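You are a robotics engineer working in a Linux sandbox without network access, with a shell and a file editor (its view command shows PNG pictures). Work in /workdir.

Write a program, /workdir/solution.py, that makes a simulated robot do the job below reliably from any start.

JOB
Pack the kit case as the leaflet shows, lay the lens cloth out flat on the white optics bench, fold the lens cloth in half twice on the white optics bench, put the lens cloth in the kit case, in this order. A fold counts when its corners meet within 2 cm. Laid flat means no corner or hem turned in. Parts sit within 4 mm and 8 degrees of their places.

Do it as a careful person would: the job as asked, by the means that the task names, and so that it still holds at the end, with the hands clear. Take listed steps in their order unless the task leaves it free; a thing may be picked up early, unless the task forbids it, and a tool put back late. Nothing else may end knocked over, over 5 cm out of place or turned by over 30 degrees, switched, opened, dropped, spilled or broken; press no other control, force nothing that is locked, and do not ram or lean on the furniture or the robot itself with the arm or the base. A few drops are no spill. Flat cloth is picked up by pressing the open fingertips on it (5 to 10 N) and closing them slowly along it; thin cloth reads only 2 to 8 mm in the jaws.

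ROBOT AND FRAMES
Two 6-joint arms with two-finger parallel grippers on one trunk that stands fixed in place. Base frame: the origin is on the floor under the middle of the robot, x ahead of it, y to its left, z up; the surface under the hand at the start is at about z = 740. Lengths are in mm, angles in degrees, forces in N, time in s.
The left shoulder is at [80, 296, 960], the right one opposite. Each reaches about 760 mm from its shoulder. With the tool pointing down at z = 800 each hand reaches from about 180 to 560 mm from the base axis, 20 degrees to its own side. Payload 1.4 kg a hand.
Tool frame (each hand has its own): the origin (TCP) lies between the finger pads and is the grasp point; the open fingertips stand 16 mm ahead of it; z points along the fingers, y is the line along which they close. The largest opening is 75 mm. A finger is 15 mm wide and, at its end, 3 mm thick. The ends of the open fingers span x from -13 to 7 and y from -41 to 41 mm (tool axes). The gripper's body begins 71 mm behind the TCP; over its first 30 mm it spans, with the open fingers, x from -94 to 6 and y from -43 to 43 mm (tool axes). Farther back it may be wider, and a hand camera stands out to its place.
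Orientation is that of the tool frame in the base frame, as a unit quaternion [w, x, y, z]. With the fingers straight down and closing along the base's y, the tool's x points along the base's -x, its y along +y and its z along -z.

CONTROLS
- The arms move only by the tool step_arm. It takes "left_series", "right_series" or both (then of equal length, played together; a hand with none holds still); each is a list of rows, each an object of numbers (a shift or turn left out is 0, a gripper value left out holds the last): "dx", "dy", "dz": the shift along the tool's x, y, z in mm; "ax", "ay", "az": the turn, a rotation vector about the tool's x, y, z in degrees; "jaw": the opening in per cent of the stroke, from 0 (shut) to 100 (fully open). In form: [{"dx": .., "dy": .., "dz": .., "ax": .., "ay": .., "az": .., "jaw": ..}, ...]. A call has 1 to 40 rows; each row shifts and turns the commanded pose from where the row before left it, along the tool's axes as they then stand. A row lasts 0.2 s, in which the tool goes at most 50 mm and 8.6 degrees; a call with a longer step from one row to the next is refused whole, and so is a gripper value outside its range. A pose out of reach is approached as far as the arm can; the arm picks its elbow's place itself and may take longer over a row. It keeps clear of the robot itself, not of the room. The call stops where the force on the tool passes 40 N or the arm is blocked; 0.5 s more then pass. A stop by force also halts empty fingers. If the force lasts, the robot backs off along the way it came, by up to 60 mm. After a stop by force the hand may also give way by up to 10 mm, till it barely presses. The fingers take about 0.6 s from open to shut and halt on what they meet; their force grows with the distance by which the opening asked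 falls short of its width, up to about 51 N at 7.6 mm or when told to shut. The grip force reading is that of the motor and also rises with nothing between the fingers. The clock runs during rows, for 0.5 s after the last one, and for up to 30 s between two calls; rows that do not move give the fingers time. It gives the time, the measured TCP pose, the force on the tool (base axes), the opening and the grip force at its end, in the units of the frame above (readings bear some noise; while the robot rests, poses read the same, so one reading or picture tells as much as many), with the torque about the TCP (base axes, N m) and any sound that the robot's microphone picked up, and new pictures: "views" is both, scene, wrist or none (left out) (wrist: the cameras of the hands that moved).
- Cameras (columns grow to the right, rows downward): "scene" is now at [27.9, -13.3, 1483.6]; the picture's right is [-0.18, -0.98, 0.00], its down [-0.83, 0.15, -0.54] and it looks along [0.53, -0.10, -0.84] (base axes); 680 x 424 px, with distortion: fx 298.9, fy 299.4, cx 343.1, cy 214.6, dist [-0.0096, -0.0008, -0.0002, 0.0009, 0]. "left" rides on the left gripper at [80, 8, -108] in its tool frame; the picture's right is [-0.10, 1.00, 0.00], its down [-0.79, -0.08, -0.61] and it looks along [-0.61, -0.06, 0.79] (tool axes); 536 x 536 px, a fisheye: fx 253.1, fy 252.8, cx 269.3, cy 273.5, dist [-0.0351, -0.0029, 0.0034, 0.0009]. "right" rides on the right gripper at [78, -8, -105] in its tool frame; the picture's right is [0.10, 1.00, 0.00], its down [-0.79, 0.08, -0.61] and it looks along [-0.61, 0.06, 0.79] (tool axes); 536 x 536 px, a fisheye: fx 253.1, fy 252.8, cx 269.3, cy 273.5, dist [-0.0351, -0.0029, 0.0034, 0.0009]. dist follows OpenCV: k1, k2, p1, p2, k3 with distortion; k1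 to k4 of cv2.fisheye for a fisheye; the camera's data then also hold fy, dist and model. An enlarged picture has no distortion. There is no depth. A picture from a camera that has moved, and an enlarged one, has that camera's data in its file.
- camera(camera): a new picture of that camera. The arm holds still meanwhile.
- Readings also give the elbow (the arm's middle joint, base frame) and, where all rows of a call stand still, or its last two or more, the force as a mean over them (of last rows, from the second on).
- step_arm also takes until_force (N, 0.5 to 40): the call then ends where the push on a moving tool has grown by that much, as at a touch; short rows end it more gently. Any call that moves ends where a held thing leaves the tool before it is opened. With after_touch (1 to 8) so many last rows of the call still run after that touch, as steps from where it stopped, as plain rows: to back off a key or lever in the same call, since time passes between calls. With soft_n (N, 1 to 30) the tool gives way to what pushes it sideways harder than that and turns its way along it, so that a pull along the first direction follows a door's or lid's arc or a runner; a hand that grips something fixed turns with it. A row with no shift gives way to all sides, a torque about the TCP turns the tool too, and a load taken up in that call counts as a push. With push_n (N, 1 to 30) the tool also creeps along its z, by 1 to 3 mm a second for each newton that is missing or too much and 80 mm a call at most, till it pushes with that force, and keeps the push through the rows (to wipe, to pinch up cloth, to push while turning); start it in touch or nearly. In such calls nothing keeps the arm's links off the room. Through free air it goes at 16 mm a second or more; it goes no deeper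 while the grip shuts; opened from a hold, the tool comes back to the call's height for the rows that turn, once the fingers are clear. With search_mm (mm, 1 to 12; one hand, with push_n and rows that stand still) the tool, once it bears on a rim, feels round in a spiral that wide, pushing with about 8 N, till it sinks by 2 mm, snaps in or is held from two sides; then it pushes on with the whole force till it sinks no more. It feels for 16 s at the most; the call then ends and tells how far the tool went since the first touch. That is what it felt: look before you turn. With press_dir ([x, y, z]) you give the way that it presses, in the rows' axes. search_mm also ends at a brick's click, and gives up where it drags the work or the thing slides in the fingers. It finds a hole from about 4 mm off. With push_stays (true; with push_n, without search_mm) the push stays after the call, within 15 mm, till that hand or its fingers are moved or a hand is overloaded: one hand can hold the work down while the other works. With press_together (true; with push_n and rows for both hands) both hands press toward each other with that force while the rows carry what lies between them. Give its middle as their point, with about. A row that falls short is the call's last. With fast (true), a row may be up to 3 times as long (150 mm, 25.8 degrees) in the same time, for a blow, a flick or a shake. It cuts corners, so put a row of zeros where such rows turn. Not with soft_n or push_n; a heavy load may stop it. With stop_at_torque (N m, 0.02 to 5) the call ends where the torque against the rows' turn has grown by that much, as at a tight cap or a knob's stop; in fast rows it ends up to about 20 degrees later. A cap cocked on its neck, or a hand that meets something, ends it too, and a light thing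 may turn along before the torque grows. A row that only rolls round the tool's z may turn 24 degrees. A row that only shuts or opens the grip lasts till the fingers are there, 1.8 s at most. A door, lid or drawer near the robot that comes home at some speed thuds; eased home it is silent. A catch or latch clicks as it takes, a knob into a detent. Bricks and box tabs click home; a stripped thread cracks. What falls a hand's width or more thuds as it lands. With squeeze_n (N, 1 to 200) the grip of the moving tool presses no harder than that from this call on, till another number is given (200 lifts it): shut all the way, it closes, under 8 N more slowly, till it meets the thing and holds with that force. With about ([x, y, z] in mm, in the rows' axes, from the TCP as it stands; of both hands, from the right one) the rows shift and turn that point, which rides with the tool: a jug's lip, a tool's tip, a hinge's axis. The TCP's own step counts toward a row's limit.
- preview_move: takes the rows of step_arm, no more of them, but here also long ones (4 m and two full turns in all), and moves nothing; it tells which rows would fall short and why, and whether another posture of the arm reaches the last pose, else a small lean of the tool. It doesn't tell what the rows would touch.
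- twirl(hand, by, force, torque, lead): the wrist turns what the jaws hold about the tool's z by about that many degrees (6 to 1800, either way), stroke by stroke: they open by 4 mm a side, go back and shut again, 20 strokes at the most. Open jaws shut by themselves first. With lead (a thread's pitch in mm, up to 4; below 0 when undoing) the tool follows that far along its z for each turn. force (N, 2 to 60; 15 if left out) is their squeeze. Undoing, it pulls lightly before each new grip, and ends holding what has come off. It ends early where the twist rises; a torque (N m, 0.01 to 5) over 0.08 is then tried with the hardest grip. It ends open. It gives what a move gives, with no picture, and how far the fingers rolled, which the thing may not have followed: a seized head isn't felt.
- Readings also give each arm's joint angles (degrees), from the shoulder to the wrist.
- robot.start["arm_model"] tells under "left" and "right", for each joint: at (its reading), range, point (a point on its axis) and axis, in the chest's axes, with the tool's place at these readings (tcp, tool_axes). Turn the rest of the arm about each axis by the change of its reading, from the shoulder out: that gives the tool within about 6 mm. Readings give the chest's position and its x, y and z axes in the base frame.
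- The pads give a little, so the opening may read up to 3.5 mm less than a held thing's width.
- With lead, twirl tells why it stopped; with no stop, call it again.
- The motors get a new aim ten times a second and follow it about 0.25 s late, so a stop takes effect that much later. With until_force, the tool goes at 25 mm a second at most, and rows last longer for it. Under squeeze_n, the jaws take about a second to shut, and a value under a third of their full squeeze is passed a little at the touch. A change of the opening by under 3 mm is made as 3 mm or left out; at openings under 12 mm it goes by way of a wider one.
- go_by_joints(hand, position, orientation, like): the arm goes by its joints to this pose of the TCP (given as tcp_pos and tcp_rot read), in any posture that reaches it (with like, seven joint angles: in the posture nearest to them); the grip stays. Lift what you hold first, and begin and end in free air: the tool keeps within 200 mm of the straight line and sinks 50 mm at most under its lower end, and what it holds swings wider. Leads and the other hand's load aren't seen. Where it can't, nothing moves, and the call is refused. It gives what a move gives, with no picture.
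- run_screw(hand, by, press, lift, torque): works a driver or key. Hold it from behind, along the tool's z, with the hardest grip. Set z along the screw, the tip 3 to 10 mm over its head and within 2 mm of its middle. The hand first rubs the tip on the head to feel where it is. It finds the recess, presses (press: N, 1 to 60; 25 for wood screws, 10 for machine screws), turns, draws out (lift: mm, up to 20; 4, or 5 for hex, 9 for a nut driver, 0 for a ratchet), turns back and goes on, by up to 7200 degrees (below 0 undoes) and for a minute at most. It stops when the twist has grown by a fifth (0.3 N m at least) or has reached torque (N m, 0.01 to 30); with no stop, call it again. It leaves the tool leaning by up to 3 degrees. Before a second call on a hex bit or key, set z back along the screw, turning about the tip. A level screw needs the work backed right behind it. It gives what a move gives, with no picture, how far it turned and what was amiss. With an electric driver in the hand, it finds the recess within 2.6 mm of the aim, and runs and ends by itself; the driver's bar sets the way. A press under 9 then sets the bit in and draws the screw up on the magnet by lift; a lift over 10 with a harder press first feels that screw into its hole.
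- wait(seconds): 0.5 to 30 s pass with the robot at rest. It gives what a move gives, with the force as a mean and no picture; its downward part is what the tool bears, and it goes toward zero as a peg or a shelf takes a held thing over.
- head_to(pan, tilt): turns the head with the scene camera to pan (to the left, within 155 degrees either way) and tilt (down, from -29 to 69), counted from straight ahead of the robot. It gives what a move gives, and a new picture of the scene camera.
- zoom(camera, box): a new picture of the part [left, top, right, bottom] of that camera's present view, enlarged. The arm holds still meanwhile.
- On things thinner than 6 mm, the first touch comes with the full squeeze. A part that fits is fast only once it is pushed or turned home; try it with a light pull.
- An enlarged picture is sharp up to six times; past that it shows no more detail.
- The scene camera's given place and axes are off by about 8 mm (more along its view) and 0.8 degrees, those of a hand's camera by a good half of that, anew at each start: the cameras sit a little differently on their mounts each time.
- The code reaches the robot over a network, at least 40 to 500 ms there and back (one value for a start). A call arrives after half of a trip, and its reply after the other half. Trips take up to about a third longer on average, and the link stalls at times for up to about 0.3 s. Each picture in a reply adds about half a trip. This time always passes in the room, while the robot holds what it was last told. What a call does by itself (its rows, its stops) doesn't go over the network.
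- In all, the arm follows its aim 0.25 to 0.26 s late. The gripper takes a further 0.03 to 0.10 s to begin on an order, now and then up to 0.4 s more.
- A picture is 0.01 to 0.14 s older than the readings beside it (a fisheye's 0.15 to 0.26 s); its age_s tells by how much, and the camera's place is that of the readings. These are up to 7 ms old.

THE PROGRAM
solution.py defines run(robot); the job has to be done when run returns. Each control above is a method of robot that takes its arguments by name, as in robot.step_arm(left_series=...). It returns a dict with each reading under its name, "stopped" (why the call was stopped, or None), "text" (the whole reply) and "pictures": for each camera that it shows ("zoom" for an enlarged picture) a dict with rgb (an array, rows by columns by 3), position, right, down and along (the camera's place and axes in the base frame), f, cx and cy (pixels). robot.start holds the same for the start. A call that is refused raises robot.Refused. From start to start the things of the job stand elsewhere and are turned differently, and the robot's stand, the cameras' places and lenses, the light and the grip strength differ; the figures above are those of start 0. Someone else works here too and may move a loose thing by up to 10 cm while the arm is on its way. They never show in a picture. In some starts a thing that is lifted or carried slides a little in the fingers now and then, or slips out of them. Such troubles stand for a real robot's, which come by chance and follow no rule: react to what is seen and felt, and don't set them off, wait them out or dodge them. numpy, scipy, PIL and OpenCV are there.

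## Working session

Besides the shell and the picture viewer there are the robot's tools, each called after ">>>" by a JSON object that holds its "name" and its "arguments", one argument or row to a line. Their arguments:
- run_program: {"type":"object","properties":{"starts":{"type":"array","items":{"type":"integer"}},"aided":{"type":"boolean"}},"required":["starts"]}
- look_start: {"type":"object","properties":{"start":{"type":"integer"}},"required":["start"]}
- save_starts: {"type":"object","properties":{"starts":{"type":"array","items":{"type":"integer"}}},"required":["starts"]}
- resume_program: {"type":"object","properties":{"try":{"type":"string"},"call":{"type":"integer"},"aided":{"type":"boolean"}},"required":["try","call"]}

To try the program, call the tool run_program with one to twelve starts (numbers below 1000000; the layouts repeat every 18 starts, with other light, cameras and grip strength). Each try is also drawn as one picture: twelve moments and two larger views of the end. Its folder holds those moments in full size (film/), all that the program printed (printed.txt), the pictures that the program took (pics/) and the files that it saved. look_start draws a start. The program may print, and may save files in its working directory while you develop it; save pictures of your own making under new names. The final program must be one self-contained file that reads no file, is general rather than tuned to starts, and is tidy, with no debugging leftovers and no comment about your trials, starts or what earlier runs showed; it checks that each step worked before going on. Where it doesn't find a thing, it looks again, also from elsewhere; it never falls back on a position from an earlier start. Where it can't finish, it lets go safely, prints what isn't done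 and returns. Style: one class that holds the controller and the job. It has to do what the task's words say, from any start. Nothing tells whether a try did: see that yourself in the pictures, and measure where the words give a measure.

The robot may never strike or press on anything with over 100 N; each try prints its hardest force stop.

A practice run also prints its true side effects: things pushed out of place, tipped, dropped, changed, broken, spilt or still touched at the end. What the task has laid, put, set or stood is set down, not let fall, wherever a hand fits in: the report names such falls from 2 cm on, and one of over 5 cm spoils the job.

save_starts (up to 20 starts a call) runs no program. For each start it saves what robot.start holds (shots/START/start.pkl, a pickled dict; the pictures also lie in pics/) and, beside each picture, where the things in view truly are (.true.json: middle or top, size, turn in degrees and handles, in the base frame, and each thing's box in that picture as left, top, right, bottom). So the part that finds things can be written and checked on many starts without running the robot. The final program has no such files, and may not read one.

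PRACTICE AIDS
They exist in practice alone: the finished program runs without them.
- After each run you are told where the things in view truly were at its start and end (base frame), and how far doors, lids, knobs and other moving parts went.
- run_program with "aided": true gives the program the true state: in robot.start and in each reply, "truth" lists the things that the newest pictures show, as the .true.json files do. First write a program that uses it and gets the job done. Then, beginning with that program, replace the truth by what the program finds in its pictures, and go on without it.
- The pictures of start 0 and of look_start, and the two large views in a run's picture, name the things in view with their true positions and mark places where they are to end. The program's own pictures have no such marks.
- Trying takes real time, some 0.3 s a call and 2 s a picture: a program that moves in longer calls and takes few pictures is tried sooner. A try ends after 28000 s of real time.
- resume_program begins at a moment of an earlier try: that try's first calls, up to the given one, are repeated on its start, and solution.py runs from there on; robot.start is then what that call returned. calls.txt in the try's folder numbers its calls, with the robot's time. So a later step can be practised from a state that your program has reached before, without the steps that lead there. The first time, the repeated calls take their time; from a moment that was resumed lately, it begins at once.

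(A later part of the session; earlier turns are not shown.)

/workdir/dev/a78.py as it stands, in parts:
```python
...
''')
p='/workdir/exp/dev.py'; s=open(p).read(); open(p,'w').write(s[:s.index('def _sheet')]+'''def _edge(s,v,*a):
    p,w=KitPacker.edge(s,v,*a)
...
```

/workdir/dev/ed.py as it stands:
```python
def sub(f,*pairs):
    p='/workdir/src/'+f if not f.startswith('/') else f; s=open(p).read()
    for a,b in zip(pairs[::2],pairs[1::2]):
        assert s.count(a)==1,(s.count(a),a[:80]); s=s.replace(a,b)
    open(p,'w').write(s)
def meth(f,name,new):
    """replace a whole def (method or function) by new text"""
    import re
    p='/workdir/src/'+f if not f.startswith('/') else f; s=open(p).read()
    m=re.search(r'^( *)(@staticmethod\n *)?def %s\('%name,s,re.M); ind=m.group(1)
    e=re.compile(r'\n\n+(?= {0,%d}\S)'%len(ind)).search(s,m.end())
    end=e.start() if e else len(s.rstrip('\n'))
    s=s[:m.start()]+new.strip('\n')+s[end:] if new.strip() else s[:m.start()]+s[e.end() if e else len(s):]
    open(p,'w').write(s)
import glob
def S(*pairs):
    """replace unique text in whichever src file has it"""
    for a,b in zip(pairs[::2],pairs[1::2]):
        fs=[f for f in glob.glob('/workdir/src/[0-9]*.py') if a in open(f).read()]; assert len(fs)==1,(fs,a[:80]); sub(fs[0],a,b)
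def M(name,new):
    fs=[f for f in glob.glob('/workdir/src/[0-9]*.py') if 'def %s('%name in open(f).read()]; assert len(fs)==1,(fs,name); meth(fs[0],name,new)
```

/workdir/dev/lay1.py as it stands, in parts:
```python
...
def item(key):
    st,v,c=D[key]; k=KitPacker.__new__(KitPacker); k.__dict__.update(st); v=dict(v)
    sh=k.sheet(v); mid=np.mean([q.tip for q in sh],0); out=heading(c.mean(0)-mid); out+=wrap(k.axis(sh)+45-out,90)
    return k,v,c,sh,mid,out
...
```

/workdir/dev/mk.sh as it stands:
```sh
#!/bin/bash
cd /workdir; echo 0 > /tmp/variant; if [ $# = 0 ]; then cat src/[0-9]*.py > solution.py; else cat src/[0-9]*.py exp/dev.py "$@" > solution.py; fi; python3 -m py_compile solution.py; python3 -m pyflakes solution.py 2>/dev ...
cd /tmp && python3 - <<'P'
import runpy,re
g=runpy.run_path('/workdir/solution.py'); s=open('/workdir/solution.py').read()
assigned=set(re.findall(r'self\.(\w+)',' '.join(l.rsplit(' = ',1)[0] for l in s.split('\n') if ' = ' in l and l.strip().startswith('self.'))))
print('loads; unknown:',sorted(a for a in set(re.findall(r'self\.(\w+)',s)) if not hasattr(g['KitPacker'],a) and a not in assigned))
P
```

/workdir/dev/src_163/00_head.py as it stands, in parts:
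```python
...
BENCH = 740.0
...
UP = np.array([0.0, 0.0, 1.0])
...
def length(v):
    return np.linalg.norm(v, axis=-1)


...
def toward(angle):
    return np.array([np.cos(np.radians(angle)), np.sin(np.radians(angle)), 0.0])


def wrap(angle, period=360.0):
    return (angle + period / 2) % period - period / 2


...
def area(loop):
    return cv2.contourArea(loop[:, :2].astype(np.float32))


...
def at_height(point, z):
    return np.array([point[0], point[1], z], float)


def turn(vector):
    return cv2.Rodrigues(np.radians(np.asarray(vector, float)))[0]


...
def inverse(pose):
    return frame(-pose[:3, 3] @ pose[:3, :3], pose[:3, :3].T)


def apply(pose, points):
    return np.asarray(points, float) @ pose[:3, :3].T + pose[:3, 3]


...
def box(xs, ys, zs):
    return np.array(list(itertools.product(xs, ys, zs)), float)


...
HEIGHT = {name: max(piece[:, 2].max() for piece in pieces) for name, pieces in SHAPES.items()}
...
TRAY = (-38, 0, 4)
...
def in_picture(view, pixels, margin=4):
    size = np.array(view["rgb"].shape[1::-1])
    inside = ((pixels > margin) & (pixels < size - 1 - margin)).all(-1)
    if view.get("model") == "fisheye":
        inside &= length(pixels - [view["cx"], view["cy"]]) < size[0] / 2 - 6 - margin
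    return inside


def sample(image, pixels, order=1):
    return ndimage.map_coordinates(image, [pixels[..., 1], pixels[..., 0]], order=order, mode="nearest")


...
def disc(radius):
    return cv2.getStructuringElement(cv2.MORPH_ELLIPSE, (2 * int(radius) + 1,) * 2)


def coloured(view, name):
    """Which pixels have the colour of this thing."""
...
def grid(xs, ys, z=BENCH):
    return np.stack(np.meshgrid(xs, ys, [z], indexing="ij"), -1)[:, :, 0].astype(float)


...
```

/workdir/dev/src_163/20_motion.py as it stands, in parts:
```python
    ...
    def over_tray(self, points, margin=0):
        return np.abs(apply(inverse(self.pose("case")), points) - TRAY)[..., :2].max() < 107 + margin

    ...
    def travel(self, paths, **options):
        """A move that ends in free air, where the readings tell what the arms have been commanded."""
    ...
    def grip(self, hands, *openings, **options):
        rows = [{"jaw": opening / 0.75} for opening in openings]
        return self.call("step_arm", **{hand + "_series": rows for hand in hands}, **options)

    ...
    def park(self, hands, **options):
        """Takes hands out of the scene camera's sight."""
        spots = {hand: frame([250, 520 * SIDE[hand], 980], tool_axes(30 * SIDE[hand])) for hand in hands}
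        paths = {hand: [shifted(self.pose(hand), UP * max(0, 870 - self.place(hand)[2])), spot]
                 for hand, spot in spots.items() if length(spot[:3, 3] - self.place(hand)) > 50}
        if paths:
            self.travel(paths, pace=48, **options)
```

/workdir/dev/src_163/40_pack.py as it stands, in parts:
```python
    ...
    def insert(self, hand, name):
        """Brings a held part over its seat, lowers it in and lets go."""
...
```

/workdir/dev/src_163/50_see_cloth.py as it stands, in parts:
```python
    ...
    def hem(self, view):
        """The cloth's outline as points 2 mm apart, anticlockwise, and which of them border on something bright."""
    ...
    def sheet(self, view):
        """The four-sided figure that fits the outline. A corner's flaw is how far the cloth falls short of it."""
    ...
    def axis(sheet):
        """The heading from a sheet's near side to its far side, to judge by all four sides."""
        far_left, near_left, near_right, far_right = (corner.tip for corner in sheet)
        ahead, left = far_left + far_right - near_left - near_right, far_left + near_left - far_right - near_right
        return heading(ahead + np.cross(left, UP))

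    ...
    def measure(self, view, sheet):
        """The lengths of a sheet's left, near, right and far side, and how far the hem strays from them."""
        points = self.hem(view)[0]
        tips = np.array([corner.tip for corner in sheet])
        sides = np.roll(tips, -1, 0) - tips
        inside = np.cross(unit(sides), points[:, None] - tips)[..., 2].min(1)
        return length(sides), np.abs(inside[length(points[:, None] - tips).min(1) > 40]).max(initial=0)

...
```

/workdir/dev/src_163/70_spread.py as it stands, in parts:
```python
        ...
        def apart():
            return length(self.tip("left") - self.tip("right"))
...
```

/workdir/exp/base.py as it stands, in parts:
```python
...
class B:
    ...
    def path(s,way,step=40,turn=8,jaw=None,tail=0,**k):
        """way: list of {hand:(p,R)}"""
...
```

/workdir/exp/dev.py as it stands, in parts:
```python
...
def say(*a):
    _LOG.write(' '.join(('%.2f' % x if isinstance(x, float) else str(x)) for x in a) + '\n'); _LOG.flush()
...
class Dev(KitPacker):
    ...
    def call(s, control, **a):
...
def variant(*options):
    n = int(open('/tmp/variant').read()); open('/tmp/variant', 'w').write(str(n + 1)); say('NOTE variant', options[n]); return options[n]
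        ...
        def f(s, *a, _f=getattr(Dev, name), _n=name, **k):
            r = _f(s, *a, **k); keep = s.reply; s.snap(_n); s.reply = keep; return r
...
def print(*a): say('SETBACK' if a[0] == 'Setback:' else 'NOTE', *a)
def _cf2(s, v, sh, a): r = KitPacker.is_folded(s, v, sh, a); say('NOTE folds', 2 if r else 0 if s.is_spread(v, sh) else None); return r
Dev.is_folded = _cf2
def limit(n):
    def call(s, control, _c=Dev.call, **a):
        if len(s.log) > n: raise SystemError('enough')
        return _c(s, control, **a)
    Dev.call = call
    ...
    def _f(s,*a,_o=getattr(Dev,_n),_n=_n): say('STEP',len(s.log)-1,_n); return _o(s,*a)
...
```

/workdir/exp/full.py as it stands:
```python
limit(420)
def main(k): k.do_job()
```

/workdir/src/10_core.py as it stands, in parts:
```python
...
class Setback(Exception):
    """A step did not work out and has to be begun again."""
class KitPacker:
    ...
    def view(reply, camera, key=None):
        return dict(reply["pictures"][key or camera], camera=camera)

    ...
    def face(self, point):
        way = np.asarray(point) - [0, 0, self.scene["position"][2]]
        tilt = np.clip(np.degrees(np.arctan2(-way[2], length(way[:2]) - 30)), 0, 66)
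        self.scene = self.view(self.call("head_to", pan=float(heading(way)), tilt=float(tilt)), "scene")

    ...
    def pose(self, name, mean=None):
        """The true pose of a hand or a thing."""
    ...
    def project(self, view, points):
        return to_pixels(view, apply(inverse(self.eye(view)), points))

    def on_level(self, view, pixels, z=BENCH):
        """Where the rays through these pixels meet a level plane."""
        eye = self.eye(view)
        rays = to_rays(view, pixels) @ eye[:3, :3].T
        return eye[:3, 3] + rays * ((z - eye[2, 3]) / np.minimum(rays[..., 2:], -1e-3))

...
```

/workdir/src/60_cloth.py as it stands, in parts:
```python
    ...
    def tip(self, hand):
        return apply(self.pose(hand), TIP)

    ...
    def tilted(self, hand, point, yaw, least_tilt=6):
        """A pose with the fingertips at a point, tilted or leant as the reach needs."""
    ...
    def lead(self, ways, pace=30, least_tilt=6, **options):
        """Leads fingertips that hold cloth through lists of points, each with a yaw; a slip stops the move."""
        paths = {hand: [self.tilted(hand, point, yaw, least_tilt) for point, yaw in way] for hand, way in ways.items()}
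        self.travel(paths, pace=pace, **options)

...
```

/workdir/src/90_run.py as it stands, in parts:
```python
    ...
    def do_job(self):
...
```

```bash
cd /workdir && cat > /tmp/e.py <<'EOF'
import sys; sys.path.insert(0,'/workdir/dev')
from ed import *
M('is_folded','''
    def top_layer(self, view, corner):
        """Points all over the top layer near a corner of the folded cloth; its hems shade the layers below."""
        spots = corner.tip + grid(*[np.arange(-10, 60, 0.5)] * 2, 0) @ turn((corner.out + 135) * UP).T
        pixels, columns = self.project(view, spots), np.arange(len(spots))
        on_top = sample(coloured(view, "cloth"), pixels, 0)
        shade = np.log(sample(view["rgb"][..., :2].mean(2), pixels) + 5)
        shade[~on_top] = np.median(shade) - 0.5
        for image, mask in ((shade, on_top), (shade.T, on_top.T)):
            rise = ndimage.median_filter(ndimage.gaussian_filter(image, 1.2, order=(0, 1)), (13, 1))
            rise -= ndimage.median_filter(rise, (1, 15))
            edges = rise[:, :120] > 7 * np.median(np.abs(rise[40:, 40:]))
            mask &= columns >= ndimage.median_filter(np.argmax(edges * columns[:120], 1), 25)[:, None] - 3
        patches = ndimage.label(ndimage.binary_opening(on_top, disc(4)))[0]
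        return spots[patches == patches[-10, -10]]

    def stagger(self, view, corner):
        """How far apart the layers of the folded cloth are seen to end at this corner."""
        layers = self.hem(view)[0], self.top_layer(view, corner)
        tips = np.array([layer[np.argmax(layer @ toward(corner.out + aside))]
                         for layer in layers for aside in (-22, 0, 22)])
        return length(tips[:, None] - tips).max()

    def is_folded(self, view, sheet):
        """Whether the outline is that of a quarter of the cloth, with its four loose corners together.

        Beside the tray, and more so in it, the slanting view makes layers that lie on each other seem apart.
        """
        if self.spine is None:
            return False
        self.spine += wrap(self.axis(sheet) + 45 - self.spine, 90)
        self.loose_end = self.spine + 180
        (sides, stray), points = self.measure(view, sheet), self.hem(view)[0]
        corner = min(sheet, key=lambda corner: abs(wrap(corner.out - self.loose_end)))
        allowance, moved = 0.7 * (self.steps.count("fold") - 1), self.steps[-1] == "bring_in"
        oversize = abs(np.sqrt(area(points)) - 149.5)
        if self.over_tray(points, 20):
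            behind_wall = not self.over_tray(self.on_level(view, self.project(view, corner.tip), BENCH + 38))
            return oversize < 8 and (behind_wall or self.stagger(view, corner) < 24 + allowance)
        misshapen = max(2 * oversize - 10, np.abs(sides - 152).max() - 14, stray - 10)
        return misshapen < 7 * moved + allowance and self.stagger(view, corner) < 18 + 2 * moved + allowance
''')
S('''        points, sheet = self.hem(view)[0], self.sheet(view)
        def just_did''','''        sheet = self.sheet(view)
        def just_did''',
'''        if just_did("bring_in") and self.over_tray(points, 20) and abs(np.sqrt(area(points)) - 150) < 8:
            return None, None
        allowance = self.steps.count("fold") - 1 + 7 * just_did("bring_in")
        if self.is_folded(view, sheet, allowance) and not just_did("bring_in", 7):
            return "bring_in", sheet
''','''        if self.is_folded(view, sheet) and not just_did("bring_in", 8):
            return None if self.over_tray(self.hem(view)[0], 20) else "bring_in", sheet
''',
'''        self.lead({"right": way}, pace=18)
''','''        self.lead({"right": way}, pace=18)
        self.spine = corner.out - 30
''',
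'while len(self.steps) < 60','while len(self.steps) < 80')
EOF
python3 /tmp/e.py && python3 - <<'P'
s=open('/workdir/exp/dev.py').read()
a=s.index('def _cf2'); b=s.index('def limit')
s=s[:a]+'''def _cf2(s, v, c):
    r = KitPacker.stagger(s, v, c); q=np.array(s.T['lens cloth']['own_corners']); say('STAGGER', len(s.log)-1, '%.0f true %.0f'%(r,length(q[:,None]-q).max())); return r
Dev.stagger = _cf2
'''+s[b:]
open('/workdir/exp/dev.py','w').write(s)
P
cat > /tmp/u.py <<'EOF'
exec(open('/workdir/dev/lay1.py').read().split("if __name__=='__main__'")[0])
o=[]
for key in D:
    if key<'153': continue
    k,v,c,sh,mid,out=item(key); k.spine=out+180; T=k.over_tray(k.hem(v)[0],20); k.steps=['fold']+['bring_in']*int(T or abs(wrap(out-90))<40)
    r=k.is_folded(v,sh); mx=length(c[:,None]-c).max()
    if T:
        corner=min(sh,key=lambda q:abs(wrap(q.out-out))); w=np.abs(apply(inverse(k.pose('case')),k.on_level(v,k.project(v,corner.tip),778))-TRAY)[:2].max()
        o.append('%.0f:%.0f/%.0f'%(w,k.stagger(v,corner),mx))
    if r!=(mx<20): print('T'*int(T)+key[4:],r,'%.0f'%mx,end='; ')
print(); print(sorted(o,key=lambda s:float(s.split(':')[0])))
EOF
python3 /tmp/u.py; dev/mk.sh exp/full.py
```

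```text
102@267 True 21; 102@278 True 22; 102@289 True 23; T103@245 True 22; 110@191 False 18; 110@202 False 19; 111@210 True 22; T111@225 True 20; 113@369 True 22; 113@391 True 22; 116@201 True 22; 116@212 True 20; 117@243 True 21; 117@254 True 22; T117@269 False 20; 118@305 True 22; T118@326 True 27; 121@196 True 21; 164@216 False 18; 
['63:10/10', '67:22/27', '72:13/12', '75:17/17', '75:17/17', '75:15/17', '75:15/17', '75:17/17', '75:11/9', '79:24/20', '79:21/14', '82:15/18', '83:13/13', '83:20/19', '85:11/8', '86:13/14', '87:21/20', '90:22/22', '94:17/15', '95:20/18', '96:16/13', '96:2/9', '99:32/30', '99:21/18', '108:20/18', '109:55/15', '110:57/19', '110:19/19', '113:42/14', '114:19/14', '116:53/20', '116:42/13', '117:23/18', '117:24/9', '117:18/17', '117:28/11', '119:32/13']
loads; unknown: []
```

```bash
cd /workdir && cat > /tmp/e.py <<'EOF'
import sys; sys.path.insert(0,'/workdir/dev')
from ed import *
M('close_up','''
    def enlarge(self, view, points):
        """A new, enlarged picture of the part of a camera's present view that just holds these points."""
        pixels, camera = self.project(view, points), view["camera"]
        size = np.array(view["rgb"].shape[1::-1])
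        half = size / 2 * np.clip((np.ptp(pixels, axis=0) / size).max(), 1 / 7, 1)
        middle = np.clip((pixels.min(0) + pixels.max(0)) / 2, half, size - half)
        edges = [int(round(v)) for v in np.r_[middle - half, middle + half]]
        return self.view(self.call("zoom", camera=camera, box=edges), camera, "zoom")

    def close_up(self, points):
        if not in_picture(self.scene, self.project(self.scene, points), 12).all():
            self.face(np.mean(points, 0))
        return self.enlarge(self.scene, points)
''')
M('top_layer','''
    def top_layer(self, view, tip):
        """Points all over the top layer near the folded cloth's loose tip; its hems shade the layers below."""
        spots = tip + grid(*[np.arange(-15, 60, 0.5)] * 2, 0) @ turn((self.loose_end + 135) * UP).T
        pixels, columns = self.project(view, spots), np.arange(len(spots))
        on_top = sample(coloured(view, "cloth"), pixels, 0)
        shade = np.log(sample(view["rgb"][..., :2].mean(2), pixels) + 5)
        shade[~on_top] = np.median(shade[on_top]) - 0.5
        for image, mask in ((shade, on_top), (shade.T, on_top.T)):
            rise = ndimage.median_filter(ndimage.gaussian_filter(image, 1.2, order=(0, 1)), (13, 1))
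            rise -= ndimage.median_filter(rise, (1, 15))
            edges = rise[:, :130] > 7 * np.median(np.abs(rise[50:, 50:]))
            mask &= columns >= ndimage.median_filter(np.argmax(edges * columns[:130], 1), 25)[:, None] - 3
        patches = ndimage.label(ndimage.binary_opening(on_top, disc(4)))[0]
        return spots[patches == patches[-10, -10]]
''')
M('stagger','''
    def stagger(self, view):
        """How far apart the folded cloth's layers are seen to end. A hand looks if the tray's wall is in the way."""
        def tips(layer):
            return [layer[np.argmax(layer @ toward(self.loose_end + aside))] for aside in (0, -22, 22)]
        outer = tips(self.hem(view)[0])
        at_rim = self.on_level(view, self.project(view, outer), BENCH + HEIGHT["case"])
        if self.over_tray(outer, 20) and not self.over_tray(at_rim, -8):
            post = self.tilted("right", at_height(outer[0] + [50, -35, 0], BENCH + 130), 0)
            view = self.view(self.travel({"right": [post]}, jaw=0, views="wrist"), "right")
            view = self.enlarge(view, outer[0] + box((-75, 75), (-90, 50), (0,)))
            outer = tips(self.hem(view)[0])
        ends = np.array(outer + tips(self.top_layer(view, outer[0])))
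        self.park(["right"], jaw=40)
        return length(ends[:, None] - ends).max()
''')
M('is_folded','''
    def is_folded(self, view, sheet):
        """Whether the outline is that of a quarter of the cloth, with its four loose corners together.

        Beside the tray, and more so in it, the slanting view makes layers that lie on each other seem apart.
        """
        if self.spine is None:
            return False
        self.spine += wrap(self.axis(sheet) + 45 - self.spine, 90)
        self.loose_end = self.spine + 180
        (sides, stray), points = self.measure(view, sheet), self.hem(view)[0]
        allowance, moved = 0.7 * (self.steps.count("fold") - 1), self.steps[-1] == "bring_in"
        oversize = abs(np.sqrt(area(points)) - 149.5)
        if self.over_tray(points, 20):
            return oversize < 8 and self.stagger(view) < 24 + allowance
        misshapen = max(2 * oversize - 10, np.abs(sides - 152).max() - 14, stray - 10)
        return misshapen < 7 * moved + allowance and self.stagger(view) < 18 + 2 * moved + allowance
''')
EOF
python3 /tmp/e.py && sed -i 's/def _cf2(s, v, c)/def _cf2(s, v)/; s/KitPacker.stagger(s, v, c)/KitPacker.stagger(s, v)/' exp/dev.py && cat > /tmp/u.py <<'EOF'
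exec(open('/workdir/dev/lay1.py').read().split("if __name__=='__main__'")[0])
def tr(*a,**k): raise KeyError
for key in D:
    if key<'153': continue
    k,v,c,sh,mid,out=item(key); k.spine=out+180; T=k.over_tray(k.hem(v)[0],20); k.steps=['fold']+['bring_in']*int(T or abs(wrap(out-90))<40)
    k.park=lambda *a,**b:0; k.travel=tr; mx=length(c[:,None]-c).max()
    try: r=k.is_folded(v,sh)
    except KeyError: print('W',key[4:7],end='; '); continue
    if r!=(mx<20): print('T'*int(T)+key[4:],r,'%.0f'%mx,end='; ')
EOF
python3 /tmp/u.py; cat > exp/e61.py <<'EOF'
limit(520)
def main(k):
    k.inject=variant(('lay',3,'left'),('fold',2,'right'),('lay',0,None),('stow',0,None),('trail',0,'any'),('turn_over',1,None),('fold',1,None),('lay',-1,'right'),None,None,None,None)
    k.do_job()
def _inj(s,ways,*a,_f=Dev.lead,**o):
    _f(s,ways,*a,**o)
    if not s.inject: return
    step,n,hand=s.inject; names=[f.name for f in traceback.extract_stack()]
    if step not in names or (step=='fold' and 'turn_over' in names): return
    if n>0 or (n<0 and s.tip('left')[0]>s.front_edge): s.inject=(step,n-(n>0),hand); return
    s.inject=None
    if hand: s.grip(list(ways) if hand=='any' else [hand],20,20,20,0,0,0)
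    raise Setback('INJECTED %s %s'%(step,hand))
Dev.lead=_inj
def _force(s,v,sh):
    r=KitPacker.is_folded(s,v,sh)
    if r and s.over_tray(s.hem(v)[0],20) and not hasattr(s,'forced'):
        s.forced=1; say('SETBACK Setback: FORCED'); return False
    return r
Dev.is_folded=_force
EOF
dev/mk.sh exp/e61.py
```

```text
102@267 True 21; 102@278 True 22; 102@289 True 23; W 102; T103@245 True 22; W 105; W 106; W 107; W 108; 110@191 False 18; 110@202 False 19; 111@210 True 22; W 111; 113@369 True 22; 113@391 True 22; 116@201 True 22; 116@212 True 20; W 116; 117@243 True 21; T117@269 False 20; 118@305 True 22; T118@326 True 27; 121@196 True 21; W 123; W 125; W 157; W 159; W 160; W 161; 164@216 False 18; loads; unknown: []
```

```bash
cd /workdir; ls; cat dev/mk.sh; cat exp/e61.py; wc -l src/*.py solution.py
```

```text
__pycache__
dev
exp
pics
runs
shots
solution.py
src
start0
#!/bin/bash
cd /workdir; echo 0 > /tmp/variant; if [ $# = 0 ]; then cat src/[0-9]*.py > solution.py; else cat src/[0-9]*.py exp/dev.py "$@" > solution.py; fi; python3 -m py_compile solution.py; python3 -m pyflakes solution.py 2>/dev/null | grep -v redefin | head
cd /tmp && python3 - <<'P'
import runpy,re
g=runpy.run_path('/workdir/solution.py'); s=open('/workdir/solution.py').read()
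assigned=set(re.findall(r'self\.(\w+)',' '.join(l.rsplit(' = ',1)[0] for l in s.split('\n') if ' = ' in l and l.strip().startswith('self.'))))
print('loads; unknown:',sorted(a for a in set(re.findall(r'self\.(\w+)',s)) if not hasattr(g['KitPacker'],a) and a not in assigned))
P
limit(520)
def main(k):
    k.inject=variant(('lay',3,'left'),('fold',2,'right'),('lay',0,None),('stow',0,None),('trail',0,'any'),('turn_over',1,None),('fold',1,None),('lay',-1,'right'),None,None,None,None)
    k.do_job()
def _inj(s,ways,*a,_f=Dev.lead,**o):
    _f(s,ways,*a,**o)
    if not s.inject: return
    step,n,hand=s.inject; names=[f.name for f in traceback.extract_stack()]
    if step not in names or (step=='fold' and 'turn_over' in names): return
    if n>0 or (n<0 and s.tip('left')[0]>s.front_edge): s.inject=(step,n-(n>0),hand); return
    s.inject=None
    if hand: s.grip(list(ways) if hand=='any' else [hand],20,20,20,0,0,0)
    raise Setback('INJECTED %s %s'%(step,hand))
Dev.lead=_inj
def _force(s,v,sh):
    r=KitPacker.is_folded(s,v,sh)
    if r and s.over_tray(s.hem(v)[0],20) and not hasattr(s,'forced'):
        s.forced=1; say('SETBACK Setback: FORCED'); return False
    return r
Dev.is_folded=_force
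   306 src/00_head.py
   387 src/10_core.py
   152 src/20_motion.py
   142 src/30_find.py
   273 src/40_pack.py
   166 src/50_see_cloth.py
   140 src/60_cloth.py
   146 src/70_spread.py
   155 src/80_fold.py
    49 src/90_run.py
  2122 solution.py
  4038 total
```

>>> {"name": "run_program", "arguments": {
  "starts": [179,180,181,182,183,184,185,186],
  "aided": true
}}

```text
start 179: the program ran to its end; ended at 1125 s after 520 calls; force stops 0; side effects: lens cloth is still touched; picture: runs/165_start179/film.png
truly, at the start (base frame, mm): vision camera middle [545.0, -197.0, 765.0], turned 39.0 degrees; camera lens middle [503.0, -135.0, 765.0], turned 13.0 degrees; dust cap middle [436.0, -202.0, 748.0], turned 13.0 degrees; lens cap middle [320.0, -110.0, 748.0], turned 53.0 degrees; lens cloth middle [442.0, 260.0, 759.0], its own corners [[397.0, 316.0, 741.0], [458.0, 250.0, 741.0], [526.0, 161.0, 741.0], [479.0, 295.0, 741.0]], 22% lying open; white optics bench top [555.0, -80.0, 740.0], turned -90.0 degrees; kit case top [410.0, -405.0, 744.0], turned -90.0 degrees; kit case middle [448.0, -405.0, 757.0], turned -90.0 degrees
truly, at the end (base frame, mm): vision camera middle [556.0, -351.0, 769.0], turned 0.0 degrees; camera lens middle [556.0, -459.0, 769.0], turned -17.0 degrees; dust cap middle [556.0, -351.0, 798.0], turned -3.0 degrees; lens cap middle [557.0, -460.0, 797.0], turned 8.0 degrees; lens cloth middle [417.0, 28.0, 742.0], its own corners [[267.0, -117.0, 741.0], [555.0, -113.0, 751.0], [568.0, 171.0, 749.0], [279.0, 175.0, 751.0]], 99% lying open; white optics bench top [555.0, -80.0, 740.0], turned -90.0 degrees; kit case top [410.0, -405.0, 744.0], turned -90.0 degrees; kit case middle [448.0,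 -405.0, 757.0], turned -90.0 degrees; leaflet middle [730.0, -37.0, 873.0], turned -99.0 degrees

start 180: the program ran to its end; ended at 1349 s after 520 calls; force stops 0; side effects: lens cloth is still touched; picture: runs/165_start180/film.png
truly, at the start (base frame, mm): vision camera middle [560.0, 79.0, 765.0], turned -160.0 degrees; camera lens middle [351.0, 141.0, 765.0], turned 131.0 degrees; dust cap middle [464.0, 131.0, 748.0], turned 33.0 degrees; lens cap middle [443.0, -41.0, 748.0], turned -111.0 degrees; lens cloth middle [498.0, 399.0, 759.0], its own corners [[455.0, 454.0, 741.0], [518.0, 403.0, 741.0], [588.0, 308.0, 741.0], [580.0, 405.0, 742.0]], 20% lying open; white optics bench top [555.0, 120.0, 740.0], turned -90.0 degrees; kit case top [410.0, -205.0, 744.0], turned -90.0 degrees; kit case middle [448.0, -205.0, 757.0], turned -90.0 degrees
truly, at the end (base frame, mm): vision camera middle [556.0, -151.0, 769.0], turned -179.0 degrees; camera lens middle [556.0, -260.0, 769.0], turned 71.0 degrees; dust cap middle [556.0, -151.0, 798.0], turned 3.0 degrees; lens cap middle [557.0, -260.0, 797.0], turned -167.0 degrees; lens cloth middle [412.0, 91.0, 744.0], its own corners [[527.0, 245.0, 741.0], [283.0, 226.0, 741.0], [305.0, -67.0, 751.0], [532.0, -50.0, 743.0]], 82% lying open; white optics bench top [555.0, 120.0, 740.0], turned -90.0 degrees; kit case top [410.0, -205.0, 744.0], turned -90.0 degrees; kit case middle [448.0, -205.0, 757.0], turned -90.0 degrees; leaflet middle [717.0, 151.0, 873.0], turned -95.0 degrees

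start 181: the program ran to its end; ended at 435 s after 211 calls; force stops 0; side effects: vision case tipped; vision case is still touched; lens cloth is still touched; picture: runs/165_start181/film.png
truly, at the start (base frame, mm): vision camera middle [482.0, -136.0, 765.0], turned 140.0 degrees; camera lens middle [545.0, -20.0, 765.0], turned -37.0 degrees; dust cap middle [380.0, -102.0, 748.0], turned 70.0 degrees; lens cap middle [686.0, -204.0, 748.0], turned 78.0 degrees; lens cloth middle [482.0, 329.0, 760.0], its own corners [[452.0, 390.0, 741.0], [506.0, 338.0, 747.0], [555.0, 216.0, 741.0], [546.0, 269.0, 744.0]], 21% lying open; white optics bench top [605.0, -30.0, 740.0], turned -90.0 degrees; kit case top [460.0, -355.0, 744.0], turned -90.0 degrees; kit case middle [498.0, -355.0, 757.0], turned -90.0 degrees
truly, at the end (base frame, mm): vision camera middle [470.0, -138.0, 890.0], turned 76.0 degrees; camera lens middle [446.0, -240.0, 869.0], turned -88.0 degrees; dust cap middle [487.0, -146.0, 912.0], turned 38.0 degrees; lens cap middle [462.0, -248.0, 890.0], turned 56.0 degrees; lens cloth middle [420.0, -111.0, 929.0], its own corners [[331.0, -31.0, 887.0], [302.0, -89.0, 1008.0], [395.0, -207.0, 889.0], [493.0, -126.0, 785.0]], 35% lying open; white optics bench top [605.0, -30.0, 740.0], turned -90.0 degrees; kit case top [329.0, -172.0, 953.0], turned -104.0 degrees; kit case middle [366.0, -178.0, 939.0], turned -104.0 degrees; leaflet middle [737.0, 77.0, 873.0], turned -85.0 degrees

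start 182: the program ran to its end; ended at 168 s after 65 calls; force stops 0; side effects: none; picture: runs/165_start182/film.png
truly, at the start (base frame, mm): vision camera middle [576.0, -184.0, 765.0], turned -124.0 degrees; camera lens middle [466.0, -75.0, 765.0], turned 121.0 degrees; dust cap middle [387.0, -229.0, 748.0], turned 40.0 degrees; lens cap middle [566.0, -73.0, 748.0], turned -89.0 degrees; lens cloth middle [431.0, 240.0, 763.0], its own corners [[408.0, 292.0, 741.0], [462.0, 242.0, 741.0], [488.0, 109.0, 741.0], [409.0, 245.0, 786.0]], 20% lying open; white optics bench top [555.0, -80.0, 740.0], turned -90.0 degrees; kit case top [410.0, -405.0, 744.0], turned -90.0 degrees; kit case middle [448.0, -405.0, 757.0], turned -90.0 degrees; leaflet middle [758.0, -183.0, 873.0], turned -89.0 degrees
truly, at the end (base frame, mm): vision camera middle [574.0, -252.0, 754.0], turned -180.0 degrees; camera lens middle [466.0, -75.0, 765.0], turned 121.0 degrees; dust cap middle [387.0, -229.0, 748.0], turned 40.0 degrees; lens cap middle [566.0, -73.0, 748.0], turned -89.0 degrees; lens cloth middle [431.0, 240.0, 763.0], its own corners [[408.0, 292.0, 741.0], [462.0, 242.0, 741.0], [488.0, 109.0, 741.0], [409.0, 245.0, 786.0]], 20% lying open; white optics bench top [555.0, -80.0, 740.0], turned -90.0 degrees; kit case top [410.0, -405.0, 744.0], turned -90.0 degrees; kit case middle [448.0, -405.0, 757.0], turned -90.0 degrees; small carriage middle [395.0, 860.0, 767.0], turned -98.0 degrees

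start 183: the program ran to its end; ended at 252 s after 136 calls; force stops 0; side effects: lens cloth is still touched; picture: runs/165_start183/film.png
truly, at the start (base frame, mm): vision camera middle [490.0, -162.0, 765.0], turned -165.0 degrees; camera lens middle [558.0, -208.0, 765.0], turned -121.0 degrees; dust cap middle [407.0, -228.0, 748.0], turned -48.0 degrees; lens cap middle [318.0, -38.0, 748.0], turned -152.0 degrees; lens cloth middle [425.0, 165.0, 761.0], its own corners [[428.0, 253.0, 741.0], [430.0, 167.0, 741.0], [432.0, 23.0, 741.0], [465.0, 186.0, 772.0]], 20% lying open; white optics bench top [555.0, -80.0, 740.0], turned -90.0 degrees; kit case top [410.0, -405.0, 744.0], turned -90.0 degrees; kit case middle [448.0, -405.0, 757.0], turned -90.0 degrees
truly, at the end (base frame, mm): vision camera middle [556.0, -351.0, 769.0], turned -180.0 degrees; camera lens middle [556.0, -458.0, 769.0], turned -151.0 degrees; dust cap middle [556.0, -351.0, 799.0], turned -63.0 degrees; lens cap middle [556.0, -458.0, 796.0], turned 149.0 degrees; lens cloth middle [377.0, 53.0, 753.0], its own corners [[440.0, -143.0, 741.0], [437.0, 70.0, 741.0], [393.0, 221.0, 797.0], [332.0, 101.0, 743.0]], 46% lying open; white optics bench top [555.0, -80.0, 740.0], turned -90.0 degrees; kit case top [410.0, -405.0, 744.0], turned -90.0 degrees; leaflet middle [721.0, -88.0, 873.0], turned -94.0 degrees

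start 184: the program ran to its end; ended at 1134 s after 520 calls; force stops 0; side effects: lens cloth is still touched; picture: runs/165_start184/film.png
truly, at the start (base frame, mm): vision camera middle [477.0, -101.0, 765.0], turned 147.0 degrees; camera lens middle [536.0, 35.0, 765.0], turned -97.0 degrees; dust cap middle [482.0, 60.0, 748.0], turned -76.0 degrees; lens cap middle [574.0, -24.0, 748.0], turned 88.0 degrees; lens cloth middle [486.0, 295.0, 760.0], its own corners [[434.0, 344.0, 741.0], [494.0, 303.0, 741.0], [594.0, 205.0, 741.0], [458.0, 271.0, 774.0]], 19% lying open; white optics bench top [555.0, 70.0, 740.0], turned -90.0 degrees; kit case top [410.0, -255.0, 744.0], turned -90.0 degrees; kit case middle [448.0, -255.0, 757.0], turned -90.0 degrees
truly, at the end (base frame, mm): vision camera middle [556.0, -202.0, 769.0], turned 90.0 degrees; camera lens middle [556.0, -309.0, 769.0], turned -126.0 degrees; dust cap middle [556.0, -202.0, 798.0], turned -107.0 degrees; lens cap middle [556.0, -309.0, 796.0], turned 57.0 degrees; lens cloth middle [356.0, 72.0, 757.0], its own corners [[292.0, 5.0, 741.0], [292.0, 6.0, 750.0], [296.0, -3.0, 750.0], [299.0, 2.0, 748.0]], 25% lying open; white optics bench top [555.0, 70.0, 740.0], turned -90.0 degrees; kit case top [410.0, -255.0, 744.0], turned -90.0 degrees; kit case middle [448.0, -255.0, 757.0], turned -90.0 degrees; leaflet middle [749.0, 117.0, 873.0], turned -90.0 degrees

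start 185: the program ran to its end; ended at 1220 s after 520 calls; force stops 0; side effects: none; picture: runs/165_start185/film.png
truly, at the start (base frame, mm): vision camera middle [475.0, -211.0, 765.0], turned -106.0 degrees; camera lens middle [523.0, -100.0, 765.0], turned -37.0 degrees; dust cap middle [416.0, -83.0, 748.0], turned -168.0 degrees; lens cap middle [610.0, -145.0, 748.0], turned 8.0 degrees; lens cloth middle [503.0, 167.0, 760.0], its own corners [[509.0, 248.0, 741.0], [516.0, 155.0, 741.0], [483.0, 16.0, 741.0], [534.0, 175.0, 784.0]], 20% lying open; white optics bench top [555.0, -80.0, 740.0], turned -90.0 degrees; kit case top [410.0, -405.0, 744.0], turned -90.0 degrees; kit case middle [448.0, -405.0, 757.0], turned -90.0 degrees
truly, at the end (base frame, mm): vision camera middle [557.0, -351.0, 769.0], turned -90.0 degrees; camera lens middle [556.0, -460.0, 769.0], turned -81.0 degrees; dust cap middle [557.0, -351.0, 798.0], turned 162.0 degrees; lens cap middle [556.0, -460.0, 796.0], turned -35.0 degrees; lens cloth middle [401.0, -392.0, 749.0], its own corners [[423.0, -299.0, 763.0], [427.0, -302.0, 759.0], [433.0, -302.0, 761.0], [426.0, -299.0, 754.0]], 26% lying open; white optics bench top [555.0, -80.0, 740.0], turned -90.0 degrees; kit case top [410.0, -405.0, 744.0], turned -90.0 degrees; kit case middle [448.0, -405.0, 757.0], turned -90.0 degrees; small carriage middle [395.0, 860.0, 767.0], turned -98.0 degrees; bearing cap middle [490.0, 825.0, 748.0], turned -98.0 degrees

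start 186: the program ran to its end; ended at 1078 s after 491 calls; force stops 0; side effects: none; picture: runs/165_start186/film.png
truly, at the start (base frame, mm): vision camera middle [491.0, -122.0, 765.0], turned -29.0 degrees; camera lens middle [322.0, -232.0, 765.0], turned 62.0 degrees; dust cap middle [586.0, -212.0, 748.0], turned 26.0 degrees; lens cap middle [570.0, -135.0, 748.0], turned 40.0 degrees; lens cloth middle [485.0, 168.0, 759.0], its own corners [[481.0, 245.0, 741.0], [503.0, 156.0, 741.0], [509.0, 32.0, 751.0], [555.0, 118.0, 743.0]], 21% lying open; white optics bench top [555.0, -130.0, 740.0], turned -90.0 degrees; kit case top [410.0, -455.0, 744.0], turned -90.0 degrees; kit case middle [448.0, -455.0, 757.0], turned -90.0 degrees
truly, at the end (base frame, mm): vision camera middle [556.0, -401.0, 769.0], turned -90.0 degrees; camera lens middle [556.0, -509.0, 769.0], turned 14.0 degrees; dust cap middle [556.0, -401.0, 798.0], turned 0.0 degrees; lens cap middle [556.0, -509.0, 796.0], turned -6.0 degrees; lens cloth middle [427.0, -472.0, 748.0], its own corners [[490.0, -393.0, 750.0], [490.0, -398.0, 745.0], [488.0, -398.0, 762.0], [483.0, -394.0, 755.0]], 26% lying open; white optics bench top [555.0, -130.0, 740.0], turned -90.0 degrees; kit case top [410.0, -455.0, 744.0], turned -90.0 degrees; kit case middle [448.0, -455.0, 757.0], turned -90.0 degrees; small carriage middle [395.0, 810.0, 767.0], turned -98.0 degrees; bearing cap middle [490.0, 775.0, 748.0], turned -98.0 degrees
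```

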